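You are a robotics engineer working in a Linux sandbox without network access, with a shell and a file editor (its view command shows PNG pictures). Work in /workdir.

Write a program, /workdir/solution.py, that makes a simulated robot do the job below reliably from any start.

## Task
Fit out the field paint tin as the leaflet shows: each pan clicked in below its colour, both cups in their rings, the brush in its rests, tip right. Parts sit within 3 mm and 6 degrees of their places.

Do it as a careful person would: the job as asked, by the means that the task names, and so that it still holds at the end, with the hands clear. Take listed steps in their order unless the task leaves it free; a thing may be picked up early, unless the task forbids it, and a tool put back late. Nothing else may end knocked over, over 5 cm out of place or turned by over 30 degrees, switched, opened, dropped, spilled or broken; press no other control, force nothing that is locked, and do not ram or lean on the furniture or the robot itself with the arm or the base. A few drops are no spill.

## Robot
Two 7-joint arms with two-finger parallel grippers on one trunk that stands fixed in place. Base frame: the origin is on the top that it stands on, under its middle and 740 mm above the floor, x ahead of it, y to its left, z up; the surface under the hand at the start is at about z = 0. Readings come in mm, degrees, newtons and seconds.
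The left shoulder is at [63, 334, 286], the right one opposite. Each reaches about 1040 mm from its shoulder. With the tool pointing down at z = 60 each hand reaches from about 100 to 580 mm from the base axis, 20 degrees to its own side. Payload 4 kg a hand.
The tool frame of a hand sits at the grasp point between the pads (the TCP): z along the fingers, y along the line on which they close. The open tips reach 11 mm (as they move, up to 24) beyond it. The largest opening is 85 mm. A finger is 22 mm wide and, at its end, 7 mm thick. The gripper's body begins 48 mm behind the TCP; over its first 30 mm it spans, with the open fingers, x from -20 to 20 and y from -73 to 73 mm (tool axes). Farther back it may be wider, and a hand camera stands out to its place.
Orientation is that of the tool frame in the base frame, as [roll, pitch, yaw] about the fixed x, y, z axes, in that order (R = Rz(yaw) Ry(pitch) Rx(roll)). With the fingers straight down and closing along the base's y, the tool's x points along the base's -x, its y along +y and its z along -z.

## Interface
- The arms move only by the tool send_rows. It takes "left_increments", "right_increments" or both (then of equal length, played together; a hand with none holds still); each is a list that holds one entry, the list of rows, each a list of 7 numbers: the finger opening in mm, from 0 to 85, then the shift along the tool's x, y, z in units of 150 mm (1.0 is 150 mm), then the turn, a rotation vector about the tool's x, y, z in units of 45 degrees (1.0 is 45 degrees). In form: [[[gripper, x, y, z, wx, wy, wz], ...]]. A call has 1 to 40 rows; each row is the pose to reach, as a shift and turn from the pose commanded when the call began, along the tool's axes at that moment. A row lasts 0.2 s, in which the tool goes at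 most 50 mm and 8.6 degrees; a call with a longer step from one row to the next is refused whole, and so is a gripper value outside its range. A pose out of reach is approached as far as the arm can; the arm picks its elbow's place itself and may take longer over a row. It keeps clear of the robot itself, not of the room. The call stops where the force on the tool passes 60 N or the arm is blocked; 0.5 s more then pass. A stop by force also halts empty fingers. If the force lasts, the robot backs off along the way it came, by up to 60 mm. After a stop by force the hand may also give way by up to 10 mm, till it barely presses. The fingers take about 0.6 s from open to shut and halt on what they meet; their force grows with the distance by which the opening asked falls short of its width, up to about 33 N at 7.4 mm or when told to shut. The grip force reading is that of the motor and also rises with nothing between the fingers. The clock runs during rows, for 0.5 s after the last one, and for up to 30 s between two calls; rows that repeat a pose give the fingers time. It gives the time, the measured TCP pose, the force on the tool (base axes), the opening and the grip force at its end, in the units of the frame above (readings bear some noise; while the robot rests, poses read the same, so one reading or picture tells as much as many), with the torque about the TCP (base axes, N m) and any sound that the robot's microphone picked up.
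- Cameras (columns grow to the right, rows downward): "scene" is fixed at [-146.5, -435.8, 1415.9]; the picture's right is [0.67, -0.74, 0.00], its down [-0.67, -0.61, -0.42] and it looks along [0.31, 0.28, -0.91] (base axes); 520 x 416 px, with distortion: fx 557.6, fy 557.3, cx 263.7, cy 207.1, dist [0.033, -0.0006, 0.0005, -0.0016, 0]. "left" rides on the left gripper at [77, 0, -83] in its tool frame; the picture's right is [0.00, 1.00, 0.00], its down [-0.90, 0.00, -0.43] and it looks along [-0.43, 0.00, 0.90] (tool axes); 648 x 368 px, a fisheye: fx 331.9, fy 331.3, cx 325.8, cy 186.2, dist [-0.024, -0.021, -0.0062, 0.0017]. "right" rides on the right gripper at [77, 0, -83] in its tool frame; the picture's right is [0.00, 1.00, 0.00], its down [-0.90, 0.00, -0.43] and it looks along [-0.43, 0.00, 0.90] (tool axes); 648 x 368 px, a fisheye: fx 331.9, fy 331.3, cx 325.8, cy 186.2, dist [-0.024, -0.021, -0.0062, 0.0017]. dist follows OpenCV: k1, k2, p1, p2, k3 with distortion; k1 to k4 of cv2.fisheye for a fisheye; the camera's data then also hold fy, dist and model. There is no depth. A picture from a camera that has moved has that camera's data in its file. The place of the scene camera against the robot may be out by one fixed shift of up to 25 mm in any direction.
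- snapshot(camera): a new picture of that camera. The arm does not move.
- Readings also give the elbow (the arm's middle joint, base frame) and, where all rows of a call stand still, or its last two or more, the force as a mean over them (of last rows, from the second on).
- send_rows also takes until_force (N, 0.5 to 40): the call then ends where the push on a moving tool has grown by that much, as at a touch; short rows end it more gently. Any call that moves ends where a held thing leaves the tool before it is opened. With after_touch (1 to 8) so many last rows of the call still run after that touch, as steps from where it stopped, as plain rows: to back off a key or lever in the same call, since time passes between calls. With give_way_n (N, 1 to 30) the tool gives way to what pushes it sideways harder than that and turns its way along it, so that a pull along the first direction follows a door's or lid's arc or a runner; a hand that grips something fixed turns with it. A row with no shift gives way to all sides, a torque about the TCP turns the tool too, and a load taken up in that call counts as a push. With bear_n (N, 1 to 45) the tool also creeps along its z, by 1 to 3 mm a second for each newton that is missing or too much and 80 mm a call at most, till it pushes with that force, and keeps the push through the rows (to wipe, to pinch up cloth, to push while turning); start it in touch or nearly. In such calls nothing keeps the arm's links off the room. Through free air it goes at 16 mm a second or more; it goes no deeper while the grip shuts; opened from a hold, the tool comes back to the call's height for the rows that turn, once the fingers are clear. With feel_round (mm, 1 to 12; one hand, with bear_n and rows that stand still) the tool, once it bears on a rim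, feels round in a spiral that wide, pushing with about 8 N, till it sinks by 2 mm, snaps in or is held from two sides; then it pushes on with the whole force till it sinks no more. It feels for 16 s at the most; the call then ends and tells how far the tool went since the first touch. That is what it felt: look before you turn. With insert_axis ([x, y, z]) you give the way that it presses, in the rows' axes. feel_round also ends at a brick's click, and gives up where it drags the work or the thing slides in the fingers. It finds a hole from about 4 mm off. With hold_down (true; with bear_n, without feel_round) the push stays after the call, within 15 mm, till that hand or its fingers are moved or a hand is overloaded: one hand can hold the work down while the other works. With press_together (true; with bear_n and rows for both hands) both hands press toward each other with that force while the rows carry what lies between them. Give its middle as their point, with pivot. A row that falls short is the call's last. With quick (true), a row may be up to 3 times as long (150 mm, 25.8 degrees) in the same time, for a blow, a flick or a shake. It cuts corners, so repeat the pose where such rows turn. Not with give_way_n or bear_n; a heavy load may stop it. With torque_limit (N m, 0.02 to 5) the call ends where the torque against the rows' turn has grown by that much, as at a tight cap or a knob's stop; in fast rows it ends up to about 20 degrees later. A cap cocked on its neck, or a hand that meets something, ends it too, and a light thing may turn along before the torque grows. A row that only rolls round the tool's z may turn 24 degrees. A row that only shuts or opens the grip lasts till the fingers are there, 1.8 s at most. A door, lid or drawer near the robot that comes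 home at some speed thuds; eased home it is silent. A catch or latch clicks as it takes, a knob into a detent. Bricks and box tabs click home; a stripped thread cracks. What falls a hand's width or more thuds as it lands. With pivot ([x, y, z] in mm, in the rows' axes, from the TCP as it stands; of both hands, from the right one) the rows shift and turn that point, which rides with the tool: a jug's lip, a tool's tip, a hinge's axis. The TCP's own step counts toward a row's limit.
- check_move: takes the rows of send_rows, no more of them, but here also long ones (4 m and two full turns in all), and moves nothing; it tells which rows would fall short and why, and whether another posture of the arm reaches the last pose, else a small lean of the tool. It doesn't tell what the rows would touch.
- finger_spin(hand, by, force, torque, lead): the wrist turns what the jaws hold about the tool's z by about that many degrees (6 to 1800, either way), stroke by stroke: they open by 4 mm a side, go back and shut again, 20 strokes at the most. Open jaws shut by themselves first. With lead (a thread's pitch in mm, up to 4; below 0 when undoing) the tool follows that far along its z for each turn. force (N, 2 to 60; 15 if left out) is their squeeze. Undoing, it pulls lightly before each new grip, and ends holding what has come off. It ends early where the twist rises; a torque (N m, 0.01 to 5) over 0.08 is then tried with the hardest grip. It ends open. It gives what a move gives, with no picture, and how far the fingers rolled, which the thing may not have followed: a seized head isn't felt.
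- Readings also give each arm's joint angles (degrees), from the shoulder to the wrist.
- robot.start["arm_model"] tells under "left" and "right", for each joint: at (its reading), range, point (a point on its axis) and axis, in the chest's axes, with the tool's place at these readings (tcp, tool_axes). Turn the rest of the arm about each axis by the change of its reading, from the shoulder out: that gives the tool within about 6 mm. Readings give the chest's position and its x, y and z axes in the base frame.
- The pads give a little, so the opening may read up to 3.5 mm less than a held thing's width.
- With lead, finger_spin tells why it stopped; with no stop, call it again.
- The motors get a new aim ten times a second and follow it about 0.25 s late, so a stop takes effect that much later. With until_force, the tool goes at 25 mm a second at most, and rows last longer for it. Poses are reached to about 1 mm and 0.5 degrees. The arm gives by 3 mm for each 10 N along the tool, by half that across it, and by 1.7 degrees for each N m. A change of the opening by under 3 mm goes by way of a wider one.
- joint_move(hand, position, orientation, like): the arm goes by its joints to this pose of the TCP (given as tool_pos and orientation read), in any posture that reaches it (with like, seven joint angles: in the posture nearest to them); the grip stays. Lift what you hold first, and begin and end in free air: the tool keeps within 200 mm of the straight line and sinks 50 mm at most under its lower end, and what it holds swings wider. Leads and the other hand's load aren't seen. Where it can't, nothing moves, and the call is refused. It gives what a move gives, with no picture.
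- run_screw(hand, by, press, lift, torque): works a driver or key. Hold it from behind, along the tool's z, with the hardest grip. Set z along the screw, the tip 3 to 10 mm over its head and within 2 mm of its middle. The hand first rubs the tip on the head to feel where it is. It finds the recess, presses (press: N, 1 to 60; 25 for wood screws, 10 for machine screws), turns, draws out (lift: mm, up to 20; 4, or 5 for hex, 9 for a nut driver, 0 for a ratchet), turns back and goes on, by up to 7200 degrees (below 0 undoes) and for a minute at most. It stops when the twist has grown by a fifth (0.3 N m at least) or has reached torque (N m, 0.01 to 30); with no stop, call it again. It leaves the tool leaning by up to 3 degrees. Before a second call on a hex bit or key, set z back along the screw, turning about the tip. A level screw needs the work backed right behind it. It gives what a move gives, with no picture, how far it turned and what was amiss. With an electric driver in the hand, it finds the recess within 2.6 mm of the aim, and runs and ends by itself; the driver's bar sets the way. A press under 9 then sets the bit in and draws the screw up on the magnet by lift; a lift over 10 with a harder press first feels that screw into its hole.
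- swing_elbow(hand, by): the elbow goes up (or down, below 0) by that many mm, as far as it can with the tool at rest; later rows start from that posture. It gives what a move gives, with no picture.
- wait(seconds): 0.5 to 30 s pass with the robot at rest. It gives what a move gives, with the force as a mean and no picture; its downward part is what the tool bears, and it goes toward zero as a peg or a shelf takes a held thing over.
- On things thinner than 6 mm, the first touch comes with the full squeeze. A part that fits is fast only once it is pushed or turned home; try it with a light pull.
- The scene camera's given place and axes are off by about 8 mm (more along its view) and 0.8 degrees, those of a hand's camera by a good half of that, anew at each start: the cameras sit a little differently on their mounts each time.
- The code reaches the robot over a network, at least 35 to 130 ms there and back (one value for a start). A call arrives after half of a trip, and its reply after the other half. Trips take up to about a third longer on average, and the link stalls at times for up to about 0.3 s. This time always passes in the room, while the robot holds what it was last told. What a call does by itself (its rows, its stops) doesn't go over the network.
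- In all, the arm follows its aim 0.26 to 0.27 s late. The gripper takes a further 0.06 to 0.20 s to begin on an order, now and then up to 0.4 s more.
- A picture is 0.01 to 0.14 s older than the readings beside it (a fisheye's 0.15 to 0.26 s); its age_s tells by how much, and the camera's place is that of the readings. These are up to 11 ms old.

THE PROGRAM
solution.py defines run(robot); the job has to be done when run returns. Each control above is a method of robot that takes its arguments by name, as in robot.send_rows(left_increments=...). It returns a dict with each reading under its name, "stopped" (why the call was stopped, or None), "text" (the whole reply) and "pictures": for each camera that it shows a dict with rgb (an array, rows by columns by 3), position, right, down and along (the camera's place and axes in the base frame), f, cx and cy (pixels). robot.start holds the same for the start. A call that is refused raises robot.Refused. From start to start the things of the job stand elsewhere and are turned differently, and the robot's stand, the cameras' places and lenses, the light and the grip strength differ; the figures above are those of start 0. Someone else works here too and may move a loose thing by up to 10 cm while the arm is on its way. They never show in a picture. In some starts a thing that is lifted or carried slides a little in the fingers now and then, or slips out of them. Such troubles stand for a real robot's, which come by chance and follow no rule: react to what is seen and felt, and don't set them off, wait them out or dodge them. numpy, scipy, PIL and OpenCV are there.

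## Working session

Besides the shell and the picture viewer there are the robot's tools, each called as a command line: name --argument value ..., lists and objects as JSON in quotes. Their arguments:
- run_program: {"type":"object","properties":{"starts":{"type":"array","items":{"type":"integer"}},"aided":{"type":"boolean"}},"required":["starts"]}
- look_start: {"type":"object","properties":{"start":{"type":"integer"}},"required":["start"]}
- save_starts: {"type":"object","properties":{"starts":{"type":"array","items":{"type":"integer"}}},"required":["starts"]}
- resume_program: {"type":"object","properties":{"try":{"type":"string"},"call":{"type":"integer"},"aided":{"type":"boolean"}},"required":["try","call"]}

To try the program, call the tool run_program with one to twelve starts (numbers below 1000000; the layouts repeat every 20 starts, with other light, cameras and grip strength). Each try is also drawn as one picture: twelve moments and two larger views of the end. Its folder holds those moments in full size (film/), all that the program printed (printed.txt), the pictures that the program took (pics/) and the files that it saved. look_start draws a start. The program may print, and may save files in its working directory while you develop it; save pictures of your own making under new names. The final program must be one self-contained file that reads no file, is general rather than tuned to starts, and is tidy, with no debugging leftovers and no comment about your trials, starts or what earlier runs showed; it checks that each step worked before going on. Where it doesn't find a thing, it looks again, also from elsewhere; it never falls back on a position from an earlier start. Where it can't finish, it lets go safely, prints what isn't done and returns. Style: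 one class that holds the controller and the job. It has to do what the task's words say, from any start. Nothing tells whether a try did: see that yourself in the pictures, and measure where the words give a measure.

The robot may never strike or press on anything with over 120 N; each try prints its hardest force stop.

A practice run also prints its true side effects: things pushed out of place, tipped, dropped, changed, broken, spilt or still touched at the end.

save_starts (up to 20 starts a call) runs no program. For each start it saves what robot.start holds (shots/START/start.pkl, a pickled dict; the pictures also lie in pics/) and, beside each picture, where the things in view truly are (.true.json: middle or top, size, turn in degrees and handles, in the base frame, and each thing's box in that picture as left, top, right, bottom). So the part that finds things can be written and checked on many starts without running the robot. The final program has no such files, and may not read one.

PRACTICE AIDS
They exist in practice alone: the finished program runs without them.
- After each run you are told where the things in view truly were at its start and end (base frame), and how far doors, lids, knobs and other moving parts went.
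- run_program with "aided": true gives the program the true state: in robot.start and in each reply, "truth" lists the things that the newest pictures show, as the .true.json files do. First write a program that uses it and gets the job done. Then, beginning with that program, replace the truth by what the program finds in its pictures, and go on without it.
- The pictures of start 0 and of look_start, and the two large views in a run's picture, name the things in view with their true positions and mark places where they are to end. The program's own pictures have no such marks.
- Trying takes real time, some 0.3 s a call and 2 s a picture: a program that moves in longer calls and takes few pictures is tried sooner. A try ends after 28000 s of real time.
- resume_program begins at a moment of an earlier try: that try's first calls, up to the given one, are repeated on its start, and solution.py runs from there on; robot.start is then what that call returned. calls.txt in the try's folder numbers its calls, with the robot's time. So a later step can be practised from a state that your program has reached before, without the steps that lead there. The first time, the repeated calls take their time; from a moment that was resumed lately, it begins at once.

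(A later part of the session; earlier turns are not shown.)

View /workdir/view/scenes0.png

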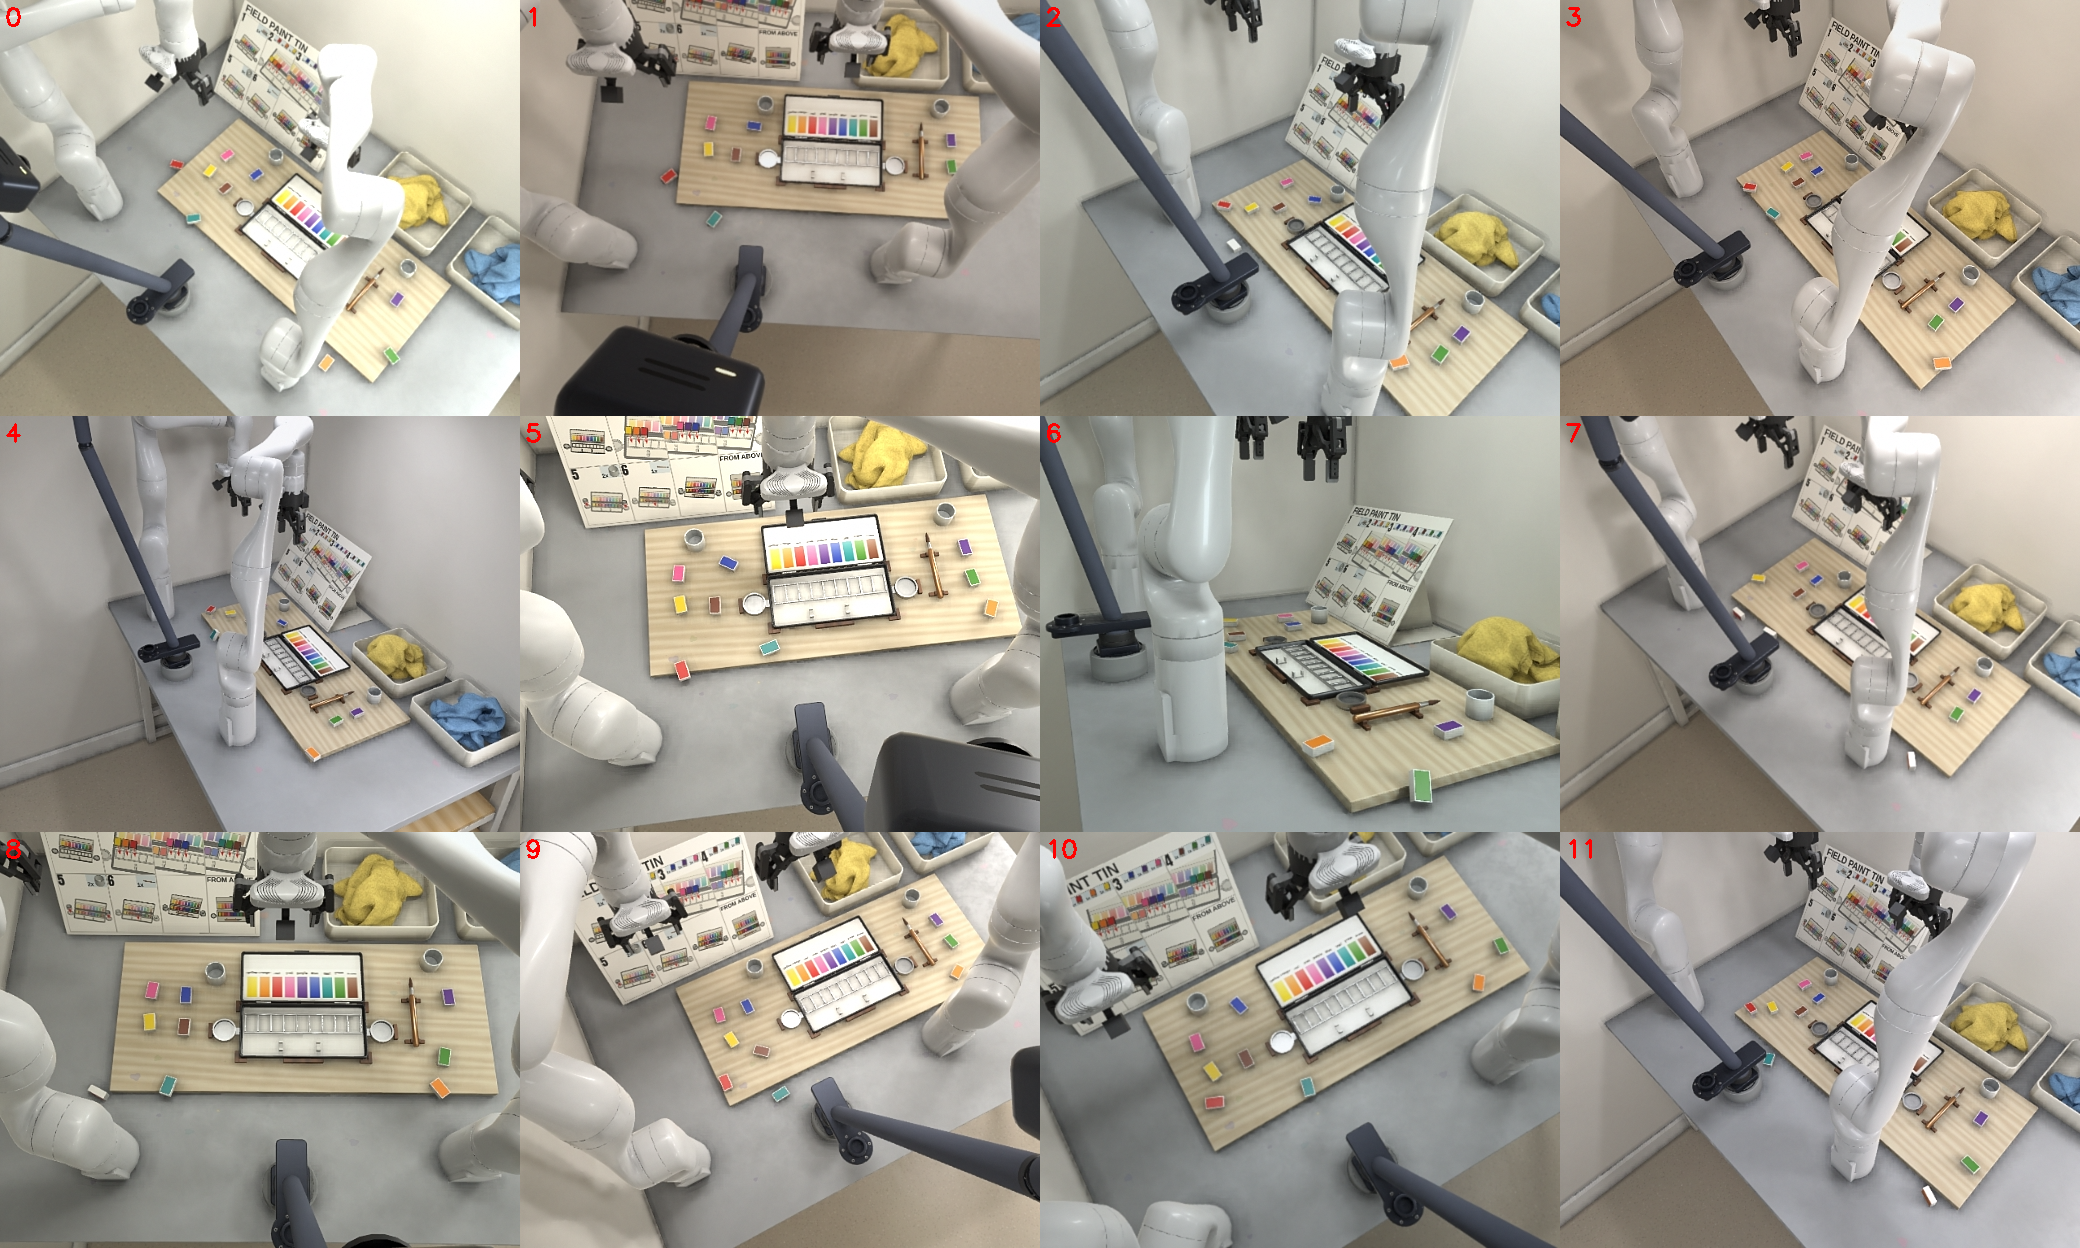

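View /workdir/view/scenes1.png

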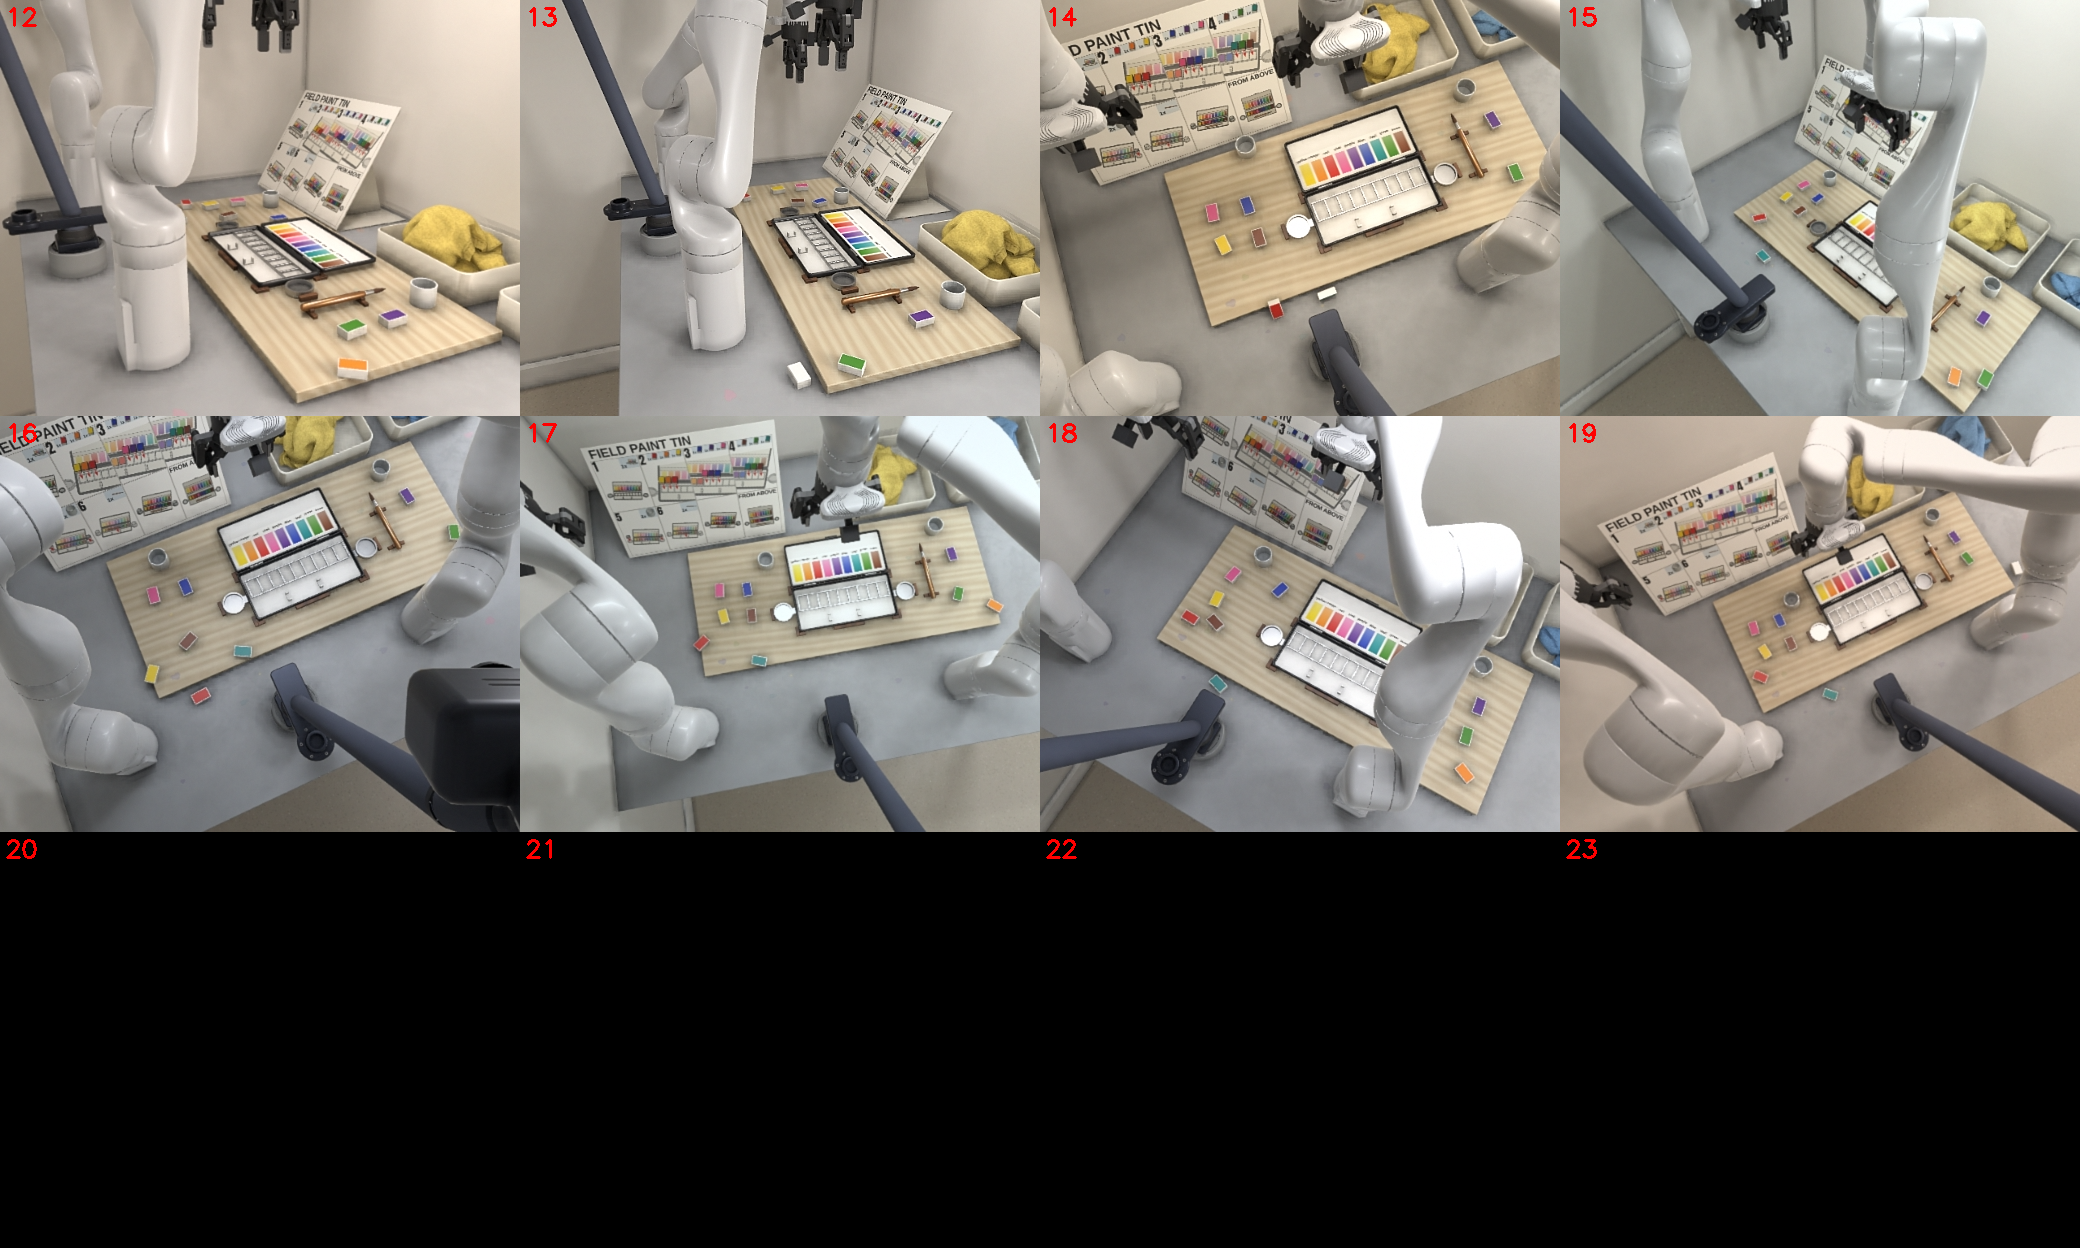

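look_start --start 14

```text
time_s: 0.0
left_tool_pos: [399.4, 228.0, 350.8]
left_orientation: [180.0, 0.0, -180.0]
left_force: [0.3, -0.1, 0.5]
left_wrist_torque: [0.01, 0.01, 0.01]
left_opening: 85.2
left_grip_force: 0.1
left_joint angles: [-16.8, 8.5, -38.9, 91.2, 5.4, 82.1, 157.5]
left_elbow: [114.5, 354.7, 699.2]
right_tool_pos: [360.4, -107.3, 404.6]
right_orientation: [-180.0, 0.0, -180.0]
right_force: [0.1, 0.4, -0.6]
right_wrist_torque: [0.0, -0.02, -0.03]
right_opening: 84.9
right_grip_force: 0.2
right_joint angles: [32.6, 8.3, -4.5, 79.6, 0.6, 92.1, 142.9]
right_elbow: [111.4, -302.3, 701.6]
chest position: [-0.0, 0.1, 285.9]
chest axes: [[1.0, 0.0, 0.0], [0.0, 1.0, 0.0], [0.0, 0.0, 1.0]]
pictures: runs/002_start14/pics/000_scene.png, runs/002_start14/pics/000_right.png, runs/002_start14/pics/000_left.png
```

View /workdir/runs/002_start14/pics/000_scene.png

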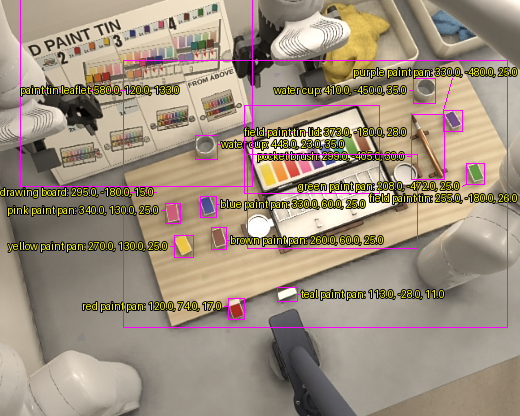

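```bash
cd /workdir; python3 -c "
import pickle,numpy as np,cv2
for s in (14,3):
  P=pickle.load(open(f'shots/{s}/start.pkl','rb'))['pictures']
  im=np.vstack([P['left']['rgb'],P['right']['rgb']])
  cv2.imwrite(f'view/h{s}.png',cv2.resize(im,None,fx=2,fy=2,interpolation=cv2.INTER_CUBIC)[...,::-1])
"; ls runs runs/*; cat shots/14/pics/000_left.true.json
```

```text
runs:
002_start14

runs/002_start14:
pics
{"time_s": 0.0, "things": [{"name": "water cup", "centre": [448.0, 23.0, 35.0], "size": [40.0, 40.0, 34.0], "yaw": -92.0, "tilt": 0, "foot_top_z": [18.0, 52.0], "box": [153, 127, 189, 165]}, {"name": "water cup", "centre": [410.0, -450.0, 35.0], "size": [40.0, 40.0, 34.0], "yaw": -90.0, "tilt": 0, "foot_top_z": [18.0, 52.0], "box": [-11, 130, 8, 156]}, {"name": "pocket brush", "centre": [299.0, -405.0, 30.0], "size": [12.0, 12.0, 153.0], "yaw": -90.0, "tilt": 90, "foot_top_z": [24.0, 36.0], "box": [-17, 36, 25, 132]}, {"name": "yellow paint pan", "centre": [270.0, 130.0, 25.0], "size": [22.0, 36.0, 14.0], "yaw": -83.0, "tilt": 0, "foot_top_z": [18.0, 32.0], "box": [226, -15, 257, 19]}, {"name": "orange paint pan", "centre": [149.0, -535.0, 25.0], "size": [22.0, 36.0, 14.0], "yaw": 134.0, "tilt": 0, "foot_top_z": [18.0, 32.0]}, {"name": "red paint pan", "centre": [120.0, 74.0, 17.0], "size": [22.0, 36.0, 14.0], "yaw": -91.0, "tilt": 49, "foot_top_z": [-1.0, 36.0], "box": [190, -100, 221, -79]}, {"name": "pink paint pan", "centre": [340.0, 130.0, 25.0], "size": [22.0, 36.0, 14.0], "yaw": -98.0, "tilt": 0, "foot_top_z": [18.0, 32.0], "box": [232, 41, 254, 74]}, {"name": "purple paint pan", "centre": [330.0, -480.0, 25.0], "size": [22.0, 36.0, 14.0], "yaw": -86.0, "tilt": 0, "foot_top_z": [18.0, 32.0], "box": [-15, 95, -1, 120]}, {"name": "blue paint pan", "centre": [330.0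, 60.0, 25.0], "size": [22.0, 36.0, 14.0], "yaw": -90.0, "tilt": 0, "foot_top_z": [18.0, 32.0], "box": [176, 39, 204, 69]}, {"name": "teal paint pan", "centre": [113.0, -28.0, 11.0], "size": [22.0, 36.0, 14.0], "yaw": 159.0, "tilt": 90, "foot_top_z": [0.0, 22.0], "box": [124, -87, 164, -60]}, {"name": "green paint pan", "centre": [208.0, -472.0, 25.0], "size": [22.0, 36.0, 14.0], "yaw": 86.0, "tilt": 0, "foot_top_z": [18.0, 32.0]}, {"name": "brown paint pan", "centre": [260.0, 60.0, 25.0], "size": [22.0, 36.0, 14.0], "yaw": -93.0, "tilt": 0, "foot_top_z": [18.0, 32.0], "box": [174, -16, 203, 19]}, {"name": "paint tin leaflet", "centre": [580.0, 120.0, 133.0], "size": [420.0, 193.0, 265.0], "yaw": -90.0, "tilt": 0, "foot_top_z": [0.0, 265.0], "box": [58, 161, 440, 393]}, {"name": "field paint tin lid", "centre": [373.0, -180.0, 28.0], "handles": [[433.0, -180.0, 31.0]], "moves": "turns", "axis": [0.0, -1.0, 0.0], "pivot": [314.0, -180.0, 33.0], "now": -0.0, "shut_open": [180.0, 0.0], "box": [13, 49, 138, 152]}, {"name": "field paint tin", "centre": [255.0, -180.0, 26.0], "size": [365.0, 116.0, 16.0], "yaw": -90.0, "tilt": 0, "foot_top_z": [18.0, 34.0], "box": [0, -39, 166, 96]}, {"name": "drawing board", "centre": [295.0, -180.0, 15.0], "size": [760.0, 330.0, 29.0], "yaw": -90.0, "tilt": 0, "foot_top_z": [0.0, 29.0], "box": [-22, -98, 310, 167]}]}
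```

```bash
mkdir -p /workdir/dev; cd /workdir; cat > dev/base.py <<'EOF'
import numpy as np, cv2, pickle, json
from scipy.spatial.transform import Rotation as Rot

def Rz(d): return Rot.from_euler('z', d, degrees=True).as_matrix()
def Ry(d): return Rot.from_euler('y', d, degrees=True).as_matrix()
def Rx(d): return Rot.from_euler('x', d, degrees=True).as_matrix()
DOWN = np.diag([-1., 1., -1.])

class B:
    def __init__(s, robot):
        s.r = robot; s.last = robot.start; s.open = {h: min(85, robot.start[h+'_opening']) for h in ('left','right')}
        s.n = 0
    def pose(s, h):
        return np.array(s.last[h+'_tool_pos'], float), Rot.from_euler('xyz', s.last[h+'_orientation'], degrees=True).as_matrix()
    def rows(s, h, p, R, g=None, step=40., turn=8., hold=0):
        p0, R0 = s.pose(h)
        if R is None: R = R0
        d = R0.T @ (np.array(p, float) - p0); w = Rot.from_matrix(R0.T @ R).as_rotvec(degrees=True)
        n = int(max(1, np.ceil(np.linalg.norm(d)/step), np.ceil(np.linalg.norm(w)/turn)))
        g = s.open[h] if g is None else g
        rows = [[float(g), *(d*k/n/150).tolist(), *(w*k/n/45).tolist()] for k in range(1, n+1)]
        return rows + [rows[-1]]*hold
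    def move(s, h, p, R=None, g=None, step=40., turn=8., hold=0, **kw):
        if g is not None: s.open[h] = g
        while True:
            rows = s.rows(h, p, R, g, step, turn, hold)
            s.last = s.r.send_rows(**{h+'_increments': [rows[:40]]}, **kw)
            if len(rows) <= 40 or s.last['stopped']: break
        q, Q = s.pose(h)
        print('move', h, np.round(p,1), '->', q, s.last[h+'_orientation'], 'F', s.last[h+'_force'], 'op', s.last[h+'_opening'], s.last[h+'_grip_force'], 'stop', s.last['stopped'], s.last.get('sound'), 'J', s.last[h+'_joint angles'])
        return s.last
    def snap(s, cam, name=None):
        r = s.r.snapshot(camera=cam)
        s.n += 1
        d = dict(r['pictures'][cam]); d['truth'] = r.get('truth')
        if cam != 'scene':
            d['tool_pos'] = s.last[cam+'_tool_pos']; d['orientation'] = s.last[cam+'_orientation']; d['opening'] = s.last[cam+'_opening']
        pickle.dump(d, open(f'v_{name or s.n}.pkl', 'wb'))
        return r
EOF
cat dev/base.py > solution.py; cat >> solution.py <<'EOF'

def run(robot):
    b = B(robot)
    print(robot.start.keys())
    print(robot.start['truth'] if 'truth' in robot.start else None)
    r = b.move('right', [300, -400, 300], DOWN)
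    print(r.keys()); print(r['text'])
    # leaflet
    for i, y in enumerate((170, 300, 170, 40)):
        R = Ry(-30) @ DOWN
        p = np.array([470, y, 230]) if i == 0 else np.array([520, y, 180])
        if i == 0: p = np.array([430, y, 230])
        b.move('left', p, R)
        r = b.snap('left', f'leaf{i}')
    print(r.keys()); print(r['text'])
    for i, y in enumerate((40, 170, 300)):
        b.move('left', [490, y, 120], Ry(-30) @ DOWN)
        b.snap('left', f'leaflow{i}')
    b.move('left', [350, 300, 250], DOWN)
    for i, p in enumerate(([330, -130, 150], [330, -130, 70], [330, -50, 70], [330, -220, 70], [290, -130, 70], [330, -290, 70], [400, -130, 70], [350,-355,70])):
        b.move('right', p, DOWN)
        b.snap('right', f'tin{i}')
    b.move('right', [330, -130, 100], Ry(25) @ DOWN); b.snap('right', 'tin_v')
    b.move('right', [330, -130, 100], Rz(90) @ DOWN); b.snap('right', 'tin_90')
    b.move('right', [330, -130, 60], Rz(90) @ DOWN); b.snap('right', 'tin_90b')
    b.snap('scene')
EOF
```

```text
(no output)
```

run_program --starts '[3]' --aided true

```text
start 3: the program ran to its end; ended at 37 s after 39 calls; force stops 0; side effects: none; picture: runs/003_start3/film.png
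truly, at the start (base frame, mm): water cup middle [477.0, 68.0, 35.0], turned 69.0 degrees; water cup middle [460.0, -400.0, 35.0], turned -90.0 degrees; pocket brush middle [349.0, -355.0, 30.0], turned -90.0 degrees; yellow paint pan middle [320.0, 180.0, 25.0], turned -83.0 degrees; orange paint pan middle [252.0, -502.0, 25.0], turned -123.0 degrees; red paint pan middle [191.0, 184.0, 25.0], turned 39.0 degrees; pink paint pan middle [390.0, 180.0, 25.0], turned -98.0 degrees; purple paint pan middle [380.0, -430.0, 25.0], turned -86.0 degrees; blue paint pan middle [380.0, 110.0, 25.0], turned -90.0 degrees; teal paint pan middle [190.0, 65.0, 25.0], turned -167.0 degrees; green paint pan middle [310.0, -430.0, 25.0], turned -82.0 degrees; brown paint pan middle [310.0, 110.0, 25.0], turned -93.0 degrees; field paint tin lid middle [423.0, -130.0, 28.0], turned to -0.0 degrees (shut 180.0, open 0.0); drawing board middle [345.0, -130.0, 15.0], turned -90.0 degrees; field paint tin middle [305.0, -130.0, 26.0], turned -90.0 degrees; paint tin leaflet middle [629.0, 205.0, 133.0], turned -90.0 degrees
truly, at the end (base frame, mm): water cup middle [477.0, 68.0, 35.0], turned 69.0 degrees; water cup middle [460.0, -400.0, 35.0], turned -90.0 degrees; pocket brush middle [349.0, -355.0, 30.0], turned -90.0 degrees; yellow paint pan middle [320.0, 180.0, 25.0], turned -83.0 degrees; orange paint pan middle [252.0, -502.0, 25.0], turned -123.0 degrees; red paint pan middle [191.0, 184.0, 25.0], turned 39.0 degrees; pink paint pan middle [390.0, 180.0, 25.0], turned -98.0 degrees; purple paint pan middle [380.0, -430.0, 25.0], turned -86.0 degrees; blue paint pan middle [380.0, 110.0, 25.0], turned -90.0 degrees; teal paint pan middle [190.0, 65.0, 25.0], turned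 -167.0 degrees; green paint pan middle [310.0, -430.0, 25.0], turned -82.0 degrees; brown paint pan middle [310.0, 110.0, 25.0], turned -93.0 degrees; field paint tin middle [305.0, -130.0, 26.0], turned -90.0 degrees; drawing board middle [345.0, -130.0, 15.0], turned -90.0 degrees; field paint tin lid middle [423.0, -130.0, 28.0], turned to -0.0 degrees (shut 180.0, open 0.0); paint tin leaflet middle [629.0, 205.0, 133.0], turned -90.0 degrees
truly, parts that move: field paint tin lid turns from 180 (shut) to 0 (open) degrees: -0 at the start, -0 to -0 on the way, -0 at the end
 [490  40 120] -> [491.7  40.1 120.6] [-179.9, 30.2, 180.0] F [-0.7, 0.0, -0.4] op 85.2 0.0 stop None None J [90.3, 50.7, 71.4, 115.1, -66.7, 31.0, -163.9]
move left [490 170 120] -> [487.2 169.9 120.9] [180.0, 29.8, 179.7] F [-0.7, -0.9, 0.3] op 85.2 0.0 stop None None J [73.0, 35.3, 60.4, 130.0, -87.2, 17.8, -122.9]
move left [490 300 120] -> [488.9 300.4 120.3] [-179.8, 30.2, -179.7] F [0.3, 1.6, 0.1] op 85.2 0.1 stop None None J [54.7, 35.9, 69.1, 137.5, -102.2, 34.1, -85.8]
move left [350 300 250] -> [351.3 299.9 248.9] [179.6, 0.3, -179.7] F [-0.3, 0.6, 0.6] op 85.2 0.1 stop None None J [80.5, 31.2, 108.0, 117.8, -30.6, 74.6, -141.3]
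move right [ 330 -130  150] -> [ 332.  -130.4  150. ] [-179.8, -0.2, 180.0] F [-0.2, 0.1, 0.4] op 85.0 0.0 stop None None J [-11.4, 34.5, -68.5, 118.2, 39.8, 55.4, 101.4]
move right [ 330 -130   70] -> [ 329.4 -129.7   70.1] [179.8, 0.0, 180.0] F [0.3, 0.3, 0.1] op 85.0 0.0 stop None None J [-2.3, 41.2, -55.9, 124.5, 53.0, 42.9, 90.2]
move right [330 -50  70] -> [328.5 -51.1  69.8] [180.0, 0.0, 179.9] F [0.1, 0.5, 0.2] op 85.0 0.0 stop None None J [10.2, 45.0, -54.3, 115.0, 50.9, 47.7, 85.5]
move right [ 330 -220   70] -> [ 330.  -217.7   70.2] [179.7, 0.2, -180.0] F [-0.6, 0.6, -0.1] op 85.0 0.1 stop None None J [-18.8, 38.3, -57.6, 132.2, 55.9, 39.0, 99.1]
move right [ 290 -130   70] -> [ 290.2 -129.9   70.1] [-179.4, 0.1, 179.9] F [0.2, 0.5, 0.7] op 85.0 0.1 stop None None J [1.9, 38.6, -55.6, 129.5, 53.6, 40.3, 83.0]
move right [ 330 -290   70] -> [ 330.9 -290.6   68. ] [179.5, -0.1, -179.9] F [0.5, 0.0, 0.5] op 85.0 0.1 stop None None J [-34.2, 37.7, -58.2, 135.2, 57.2, 37.5, 111.5]
move right [ 400 -130   70] -> [ 398.1 -128.7   71.1] [-179.7, 0.0, 180.0] F [-0.1, -0.3, 0.3] op 85.0 0.1 stop None None J [-5.0, 45.8, -55.0, 113.6, 51.1, 49.4, 100.9]
move right [ 350 -355   70] -> [ 352.1 -357.    68.2] [180.0, 0.2, -179.9] F [0.2, -0.8, 0.2] op 85.0 0.0 stop None None J [-47.1, 39.7, -59.1, 132.1, 57.6, 40.5, 125.1]
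move right [ 330 -130  100] -> [ 328.8 -128.8  100. ] [179.8, -25.3, 179.9] F [0.6, -0.5, 0.1] op 85.0 0.2 stop None None J [-9.6, 54.4, -61.6, 103.1, 29.8, 68.5, 116.9]
move right [ 330 -130  100] -> [ 331.6 -130.5  100.8] [180.0, -0.2, -89.5] F [-0.9, 0.1, -0.2] op 85.0 0.0 stop None None J [-12.3, 55.3, -82.0, 122.0, 62.5, 66.7, 169.2]
move right [ 330 -130   60] -> [ 329.6 -129.9   59.4] [-179.7, 0.1, -90.3] F [0.3, 0.1, 0.1] op 85.0 0.1 stop None None J [-9.5, 58.5, -76.0, 124.9, 69.8, 62.1, 163.3]
```

```bash
cd /workdir; ls runs/003_start3 runs/003_start3/*/; cat runs/003_start3/printed.txt | cut -c1-1500; cat runs/003_start3/calls.txt | head -20
```

```text
runs/003_start3:
calls.txt
film
film.png
pics
printed.txt
solution.py
v_19.pkl
v_leaf0.pkl
v_leaf1.pkl
v_leaf2.pkl
v_leaf3.pkl
v_leaflow0.pkl
v_leaflow1.pkl
v_leaflow2.pkl
v_tin0.pkl
v_tin1.pkl
v_tin2.pkl
v_tin3.pkl
v_tin4.pkl
v_tin5.pkl
v_tin6.pkl
v_tin7.pkl
v_tin_90.pkl
v_tin_90b.pkl
v_tin_v.pkl

runs/003_start3/film/:
00_0s.png
01_6s.png
02_6s.png
03_12s.png
04_17s.png
05_24s.png
06_24s.png
07_31s.png
08_36s.png
09_37s.png
10_37s.png
11_37s.png

runs/003_start3/pics/:
000_left.json
000_left.png
000_right.json
000_right.png
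000_scene.json
000_scene.png
004_left.json
004_left.png
006_left.json
006_left.png
008_left.json
008_left.png
010_left.json
010_left.png
013_left.json
013_left.png
015_left.json
015_left.png
017_left.json
017_left.png
021_right.json
021_right.png
023_right.json
023_right.png
025_right.json
025_right.png
028_right.json
028_right.png
030_right.json
030_right.png
032_right.json
032_right.png
034_right.json
034_right.png
037_right.json
037_right.png
039_right.json
039_right.png
042_right.json
042_right.png
044_right.json
044_right.png
045_scene.json
045_scene.png
dict_keys(['stopped', 'text', 'time_s', 'left_tool_pos', 'left_orientation', 'left_force', 'left_wrist_torque', 'left_opening', 'left_grip_force', 'left_joint angles', 'left_elbow', 'right_tool_pos', 'right_orientation', 'right_force', 'right_wrist_torque', 'right_opening', 'right_grip_force', 'right_joint angles', 'right_elbow', 'chest position', 'chest axes', 'truth', 'pictures', 'arm_model'])
[{'name': 'water cup', 'centre': [477.0, 68.0, 35.0], 'size': [40.0, 40.0, 34.0], 'yaw': 69.0, 'tilt': 0, 'foot_top_z': [18.0, 52.0]}, {'name': 'water cup', 'centre': [460.0, -400.0, 35.0], 'size': [40.0, 40.0, 34.0], 'yaw': -90.0, 'tilt': 0, 'foot_top_z': [18.0, 52.0]}, {'name': 'pocket brush', 'centre': [349.0, -355.0, 30.0], 'size': [12.0, 12.0, 153.0], 'yaw': -90.0, 'tilt': 90, 'foot_top_z': [24.0, 36.0]}, {'name': 'yellow paint pan', 'centre': [320.0, 180.0, 25.0], 'size': [22.0, 36.0, 14.0], 'yaw': -83.0, 'tilt': 0, 'foot_top_z': [18.0, 32.0]}, {'name': 'orange paint pan', 'centre': [252.0, -502.0, 25.0], 'size': [22.0, 36.0, 14.0], 'yaw': -123.0, 'tilt': 0, 'foot_top_z': [18.0, 32.0]}, {'name': 'red paint pan', 'centre': [191.0, 184.0, 25.0], 'size': [22.0, 36.0, 14.0], 'yaw': 39.0, 'tilt': 0, 'foot_top_z': [18.0, 32.0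]}, {'name': 'pink paint pan', 'centre': [390.0, 180.0, 25.0], 'size': [22.0, 36.0, 14.0], 'yaw': -98.0, 'tilt': 0, 'foot_top_z': [18.0, 32.0]}, {'name': 'purple paint pan', 'centre': [380.0, -430.0, 25.0], 'size': [22.0, 36.0, 14.0], 'yaw': -86.0, 'tilt': 0, 'foot_top_z': [18.0, 32.0]}, {'name': 'blue paint pan', 'centre': [380.0, 110.0, 25.0], 'size': [22.0, 36.0, 14.0], 'yaw': -90.0, 'tilt': 0, 'foot_top_z': [18.0, 32.0]}, {'name': 'teal paint pan', 'centre': [190.0, 65.0, 25.0], 'size': [22.0, 36.0, 14.0], 'yaw': -167.0, 'tilt': 0, 'foot_top_z': [18.0, 32.0]}, {'name': 'green paint pan', 'centre': [310.0, -430.0, 25.0], 'size': [22.0, 36.0, 14.0], 'ya
move right [ 300 -400  300] -> [ 300.1 -399.9  299.7] [179.9, 0.1, 180.0] F [0.0, -0.1, -1.1] op 85.0 0.0 stop None None J [-86.5, 41.6, -118.9, 113.0, 35.5, 90.1, 140.2]
dict_keys(['stopped', 'text', 'time_s', 'left_tool_pos', 'left_orientation', 'left_force', 'left_wrist_torque', 'left_opening', 'left_grip_force', 'left_joint angles', 'left_elbow', 'right_tool_pos', 'right_orientation', 'right_force', 'right_wrist_torque', 'right_opening', 'right_grip_force', 'right_joint angles', 'right_elbow', "right joints allow a turn about the tool's z of", 'chest position', 'chest axes', 'truth', 'pictures'])
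time_s: 4.2
left_tool_pos: [436.7, 323.3, 316.3]
left_orientation: [-180.0, 0.0, -180.0]
left_force: [-0.4, -0.1, 0.2]
left_wrist_torque: [-0.02, -0.02, 0.01]
left_opening: 85.2
left_grip_force: 0.0
left_joint angles: [58.3, 20.7, 79.5, 95.6, -20.6, 81.0, -156.2]
left_elbow: [149.0, 206.6, 677.9]
right_tool_pos: [300.1, -399.9, 299.7]
right_orientation: [179.9, 0.1, 180.0]
right_force: [0.0, -0.1, -1.1]
right_wrist_torque: [-0.06, 0.0, -0.02]
right_opening: 85.0
right_grip_force: 0.0
right_joint angles: [-86.5, 41.6, -118.9, 113.0, 35.5, 90.1, 140.2]
right_elbow: [62.8, -609.0, 605.0]
right joints allow a turn about the tool's z of: [360.0, -70.0]
chest position: [-0.0, 0.0, 285.9]
chest axes: [[1.0, -0.0001, 0.0], [0.0001, 1.0, 0.0], [0.0, 0.0, 1.0]]
move left [430 170 230] -> [430.6 171.2 229.5] [179.8, 29.7, -180.0] F [-0.5, -0.8, 0.3] op 85.2 0.1 stop None None J [107.3, 33.5, 103.1, 128.4, -48.5, 37.0, -156.7]
move left [520 300 180] -> [520.1 298.7 182.2] [-179.9, 30.0, -179.8] F [-0.6, 0.1, -0.6] op 85.2 0.1 stop None None J [55.7, 23.9, 65.8, 127.3, -67.7, 24.7, -118.9]
move left [520 170 180] -> [519.7 170.1 179.7] [-179.9, 30.1, 179.9] F [-0.8, -0.9, 0.2] op 85.2 0.1 stop None None J [77.9, 34.0, 72.8, 121.5, -60.5, 27.6, -146.5]
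move left [520  40 180] -> [520.1  39.8 178.2] [179.9, 30.2, 180.0] F [0.6, 0.2, 0.0] op 85.2 0.2 stop None None J [89.8, 49.3, 79.1, 107.7, -57.5, 40.6, -169.8]
dict_keys(['stopped', 'text', 'taken', 'truth', 'pictures'])
taken
move left [490  40 120] -> [491.7  40.1 120.6] [-179.9, 30.2, 180.0] F [-0.7, 0.0, -0.4] op 85.2 0.0 stop None None J [90.3, 50.7, 71.4, 115.1, -66.7, 31.0, -163.9]
move left [490 170 120] -> [487.2 169.9 120.9] [180.0, 29.8, 179.7] F [-0.7, -0.9, 0.3] op 85.2 0.0 stop None None J [73.0, 35.3, 60.4, 130.0, -87.2, 17.8, -122.9]
move left [490 300 120] -> [488.9 300.4 120.3] [-179.8, 30.2, -179.7] F [0.3, 1.6, 0.1] op 85.2 0.1 stop None None J [54.7, 35.9, 69.1, 137.5, -102.2, 34.1, -85.8]
move left [350 300 250] -> [351.3 299.9 248.9] [179.6, 0.3, -179.7] F [-0.3, 0.6, 0.6] op 85.2 0.1 stop None None J [80.5, 31.2, 108.0, 117.8, -30.6, 74.6, -141.3]
move right [ 330 -130  150] -> [ 332.  -130.4  150. ] [-179.8, -0.2, 180.0] F [-0.2, 0.1, 0.4] op 85.0 0.0 stop None None J [-11.4, 34.5, -68.5, 118.2, 39.8, 55.4, 101.4]
move right [ 330 -130   70] -> [ 329.4 -129.7   70.1] [179.8, 0.0, 180.0] F [0.3, 0.3, 0.1] op 85.0 0.0 stop None None J [-2.3, 41.2, -55.9, 124.5, 53.0, 42.9, 90.2]
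move right [330 -50  70] -> [328.5 -51.1  69.8] [180.0, 0.0, 179.9] F [0.1, 0.5, 0.2] op 85.0 0.0 stop None None J [10.2, 45.0, -54.3, 115.0, 50.9, 47.7, 85.5]
move right [ 330 -220   70] -> [ 330.  -217.7   70.2] [179.7, 0.2, -180.0] F [-0.6, 0.6, -0.1] op 85.0 0.1 stop None None J [-18.8, 38.3, -57.6, 132.2, 55.9, 39.0, 99.1]
move right [ 290 -130   70] -> [ 290.2 -129.9   70.1] [-179.4, 0.1, 179.9] F [0.2, 0.5, 0.7] op 85.0 0.1 stop None None J [1.9, 38.6, -55.6, 129.5, 53.6, 40.3, 83.0]
move right [ 330 -290   70] -> [ 330.9 -290.6   68. ] [179.5, -0.1, -179.9] F [0.5, 0.0, 0.5] op 85.0 0.1 stop None None J [-34.2, 37.7, -58.2, 135.2, 57.2, 37.5, 111.5]
move right [ 400 -130   70] -> [ 398.1 -128.7   71.1] [-179.7, 0.0, 180.0] F [-0.1, -0.3, 0.3] op 85.0 0.1 stop None None J [-5.0, 45.8, -55.0, 113.6, 51.1, 49.4, 100.9]
move right [ 350 -355   70] -> [ 352.1 -357.    68.2] [180.0, 0.2, -179.9] F [0.2, -0.8, 0.2] op 85.0 0.0 stop None None J [-47.1, 39.7, -59.1, 132.1, 57.6, 40.5, 125.1]
move right [ 330 -130  100] -> [ 328.8 -128.8  100. ] [179.8, -25.3, 179.9] F [0.6, -0.5, 0.1] op 85.0 0.2 stop None None J [-9.6, 54.4, -61.6, 103.1, 29.8, 68.5, 116.9]
move right [ 330 -130  100] -> [ 331.6 -130.5  100.8] [180.0, -0.2, -89.5] F [-0.9, 0.1, -0.2] op 85.0 0.0 stop None None J [-12.3, 55.3, -82.0, 122.0, 62.5, 66.7, 169.2]
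move right [ 330 -130   60] -> [ 329.6 -129.9   59.4] [-179.7, 0.1, -90.3] F [0.3, 0.1, 0.1] op 85.0 0.1 stop None None J [-9.5, 58.5, -76.0, 124.9, 69.8, 62.1, 163.3]
1 4.2 s send_rows
2 5.9 s send_rows
3 6.0 s snapshot
4 7.6 s send_rows
5 7.7 s snapshot
6 9.1 s send_rows
7 9.2 s snapshot
8 10.6 s send_rows
9 10.7 s snapshot
10 11.8 s send_rows
11 11.8 s snapshot
12 13.3 s send_rows
13 13.4 s snapshot
14 14.9 s send_rows
15 15.0 s snapshot
16 17.2 s send_rows
17 19.4 s send_rows
18 19.5 s snapshot
19 20.7 s send_rows
20 20.8 s snapshot
```

View /workdir/runs/003_start3/film.png

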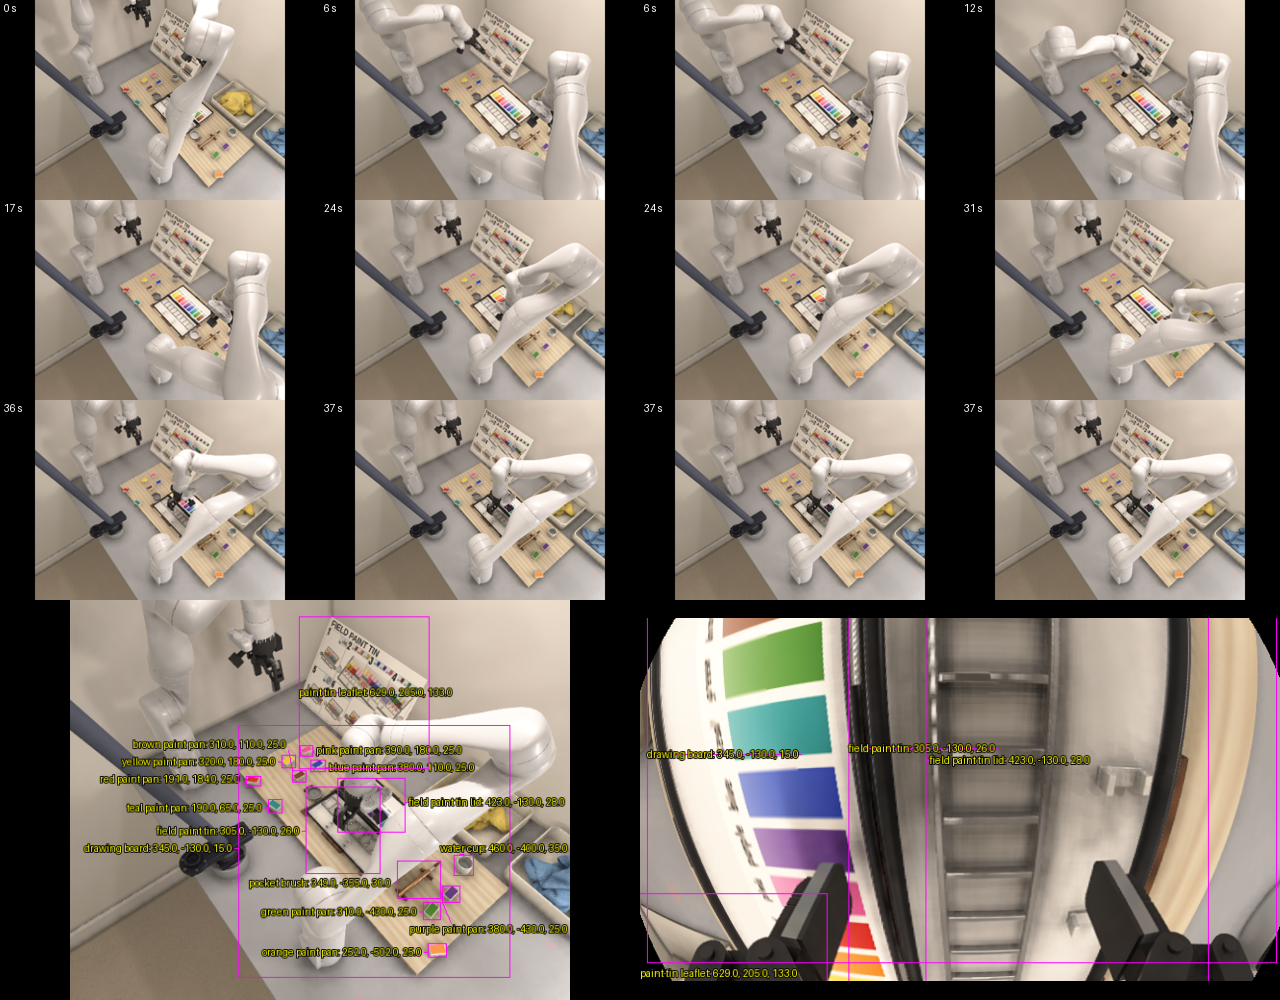

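```bash
cd /workdir; cat > dev/mont.py <<'EOF'
import sys,pickle,numpy as np,cv2
def mont(ims,out,cols=2,scale=1.5,labels=None):
    ims=[cv2.resize(i,None,fx=scale,fy=scale,interpolation=cv2.INTER_CUBIC) for i in ims]
    H=max(i.shape[0] for i in ims);W=max(i.shape[1] for i in ims)
    rows=(len(ims)+cols-1)//cols
    o=np.zeros((rows*H,cols*W,3),np.uint8)
    for k,i in enumerate(ims):
        i=i.copy()
        if labels: cv2.putText(i,str(labels[k]),(5,18),0,0.55,(255,0,0),2)
        o[k//cols*H:k//cols*H+i.shape[0],k%cols*W:k%cols*W+i.shape[1]]=i
    cv2.imwrite(out,o[...,::-1])
def load(f):
    if f.endswith('.pkl'): return pickle.load(open(f,'rb'))['rgb']
    return cv2.imread(f)[...,::-1].copy()
if __name__=='__main__':
    out,cols,scale,flip=sys.argv[1],int(sys.argv[2]),float(sys.argv[3]),int(sys.argv[4])
    ims=[load(f) for f in sys.argv[5:]]
    if flip: ims=[i[::-1,::-1].copy() for i in ims]
    mont(ims,out,cols,scale,[f.split('/')[-1] for f in sys.argv[5:]])
EOF
R=runs/003_start3; python3 dev/mont.py view/a.png 2 1.6 1 $R/v_leaf{0,1,2,3}.pkl $R/v_leaflow{1,2}.pkl; python3 dev/mont.py view/b.png 2 1.6 1 $R/v_tin{0,1,2,3,4,5}.pkl; python3 dev/mont.py view/c.png 2 1.6 1 $R/v_tin{6,7,_v,_90}.pkl
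```

```text
(no output)
```

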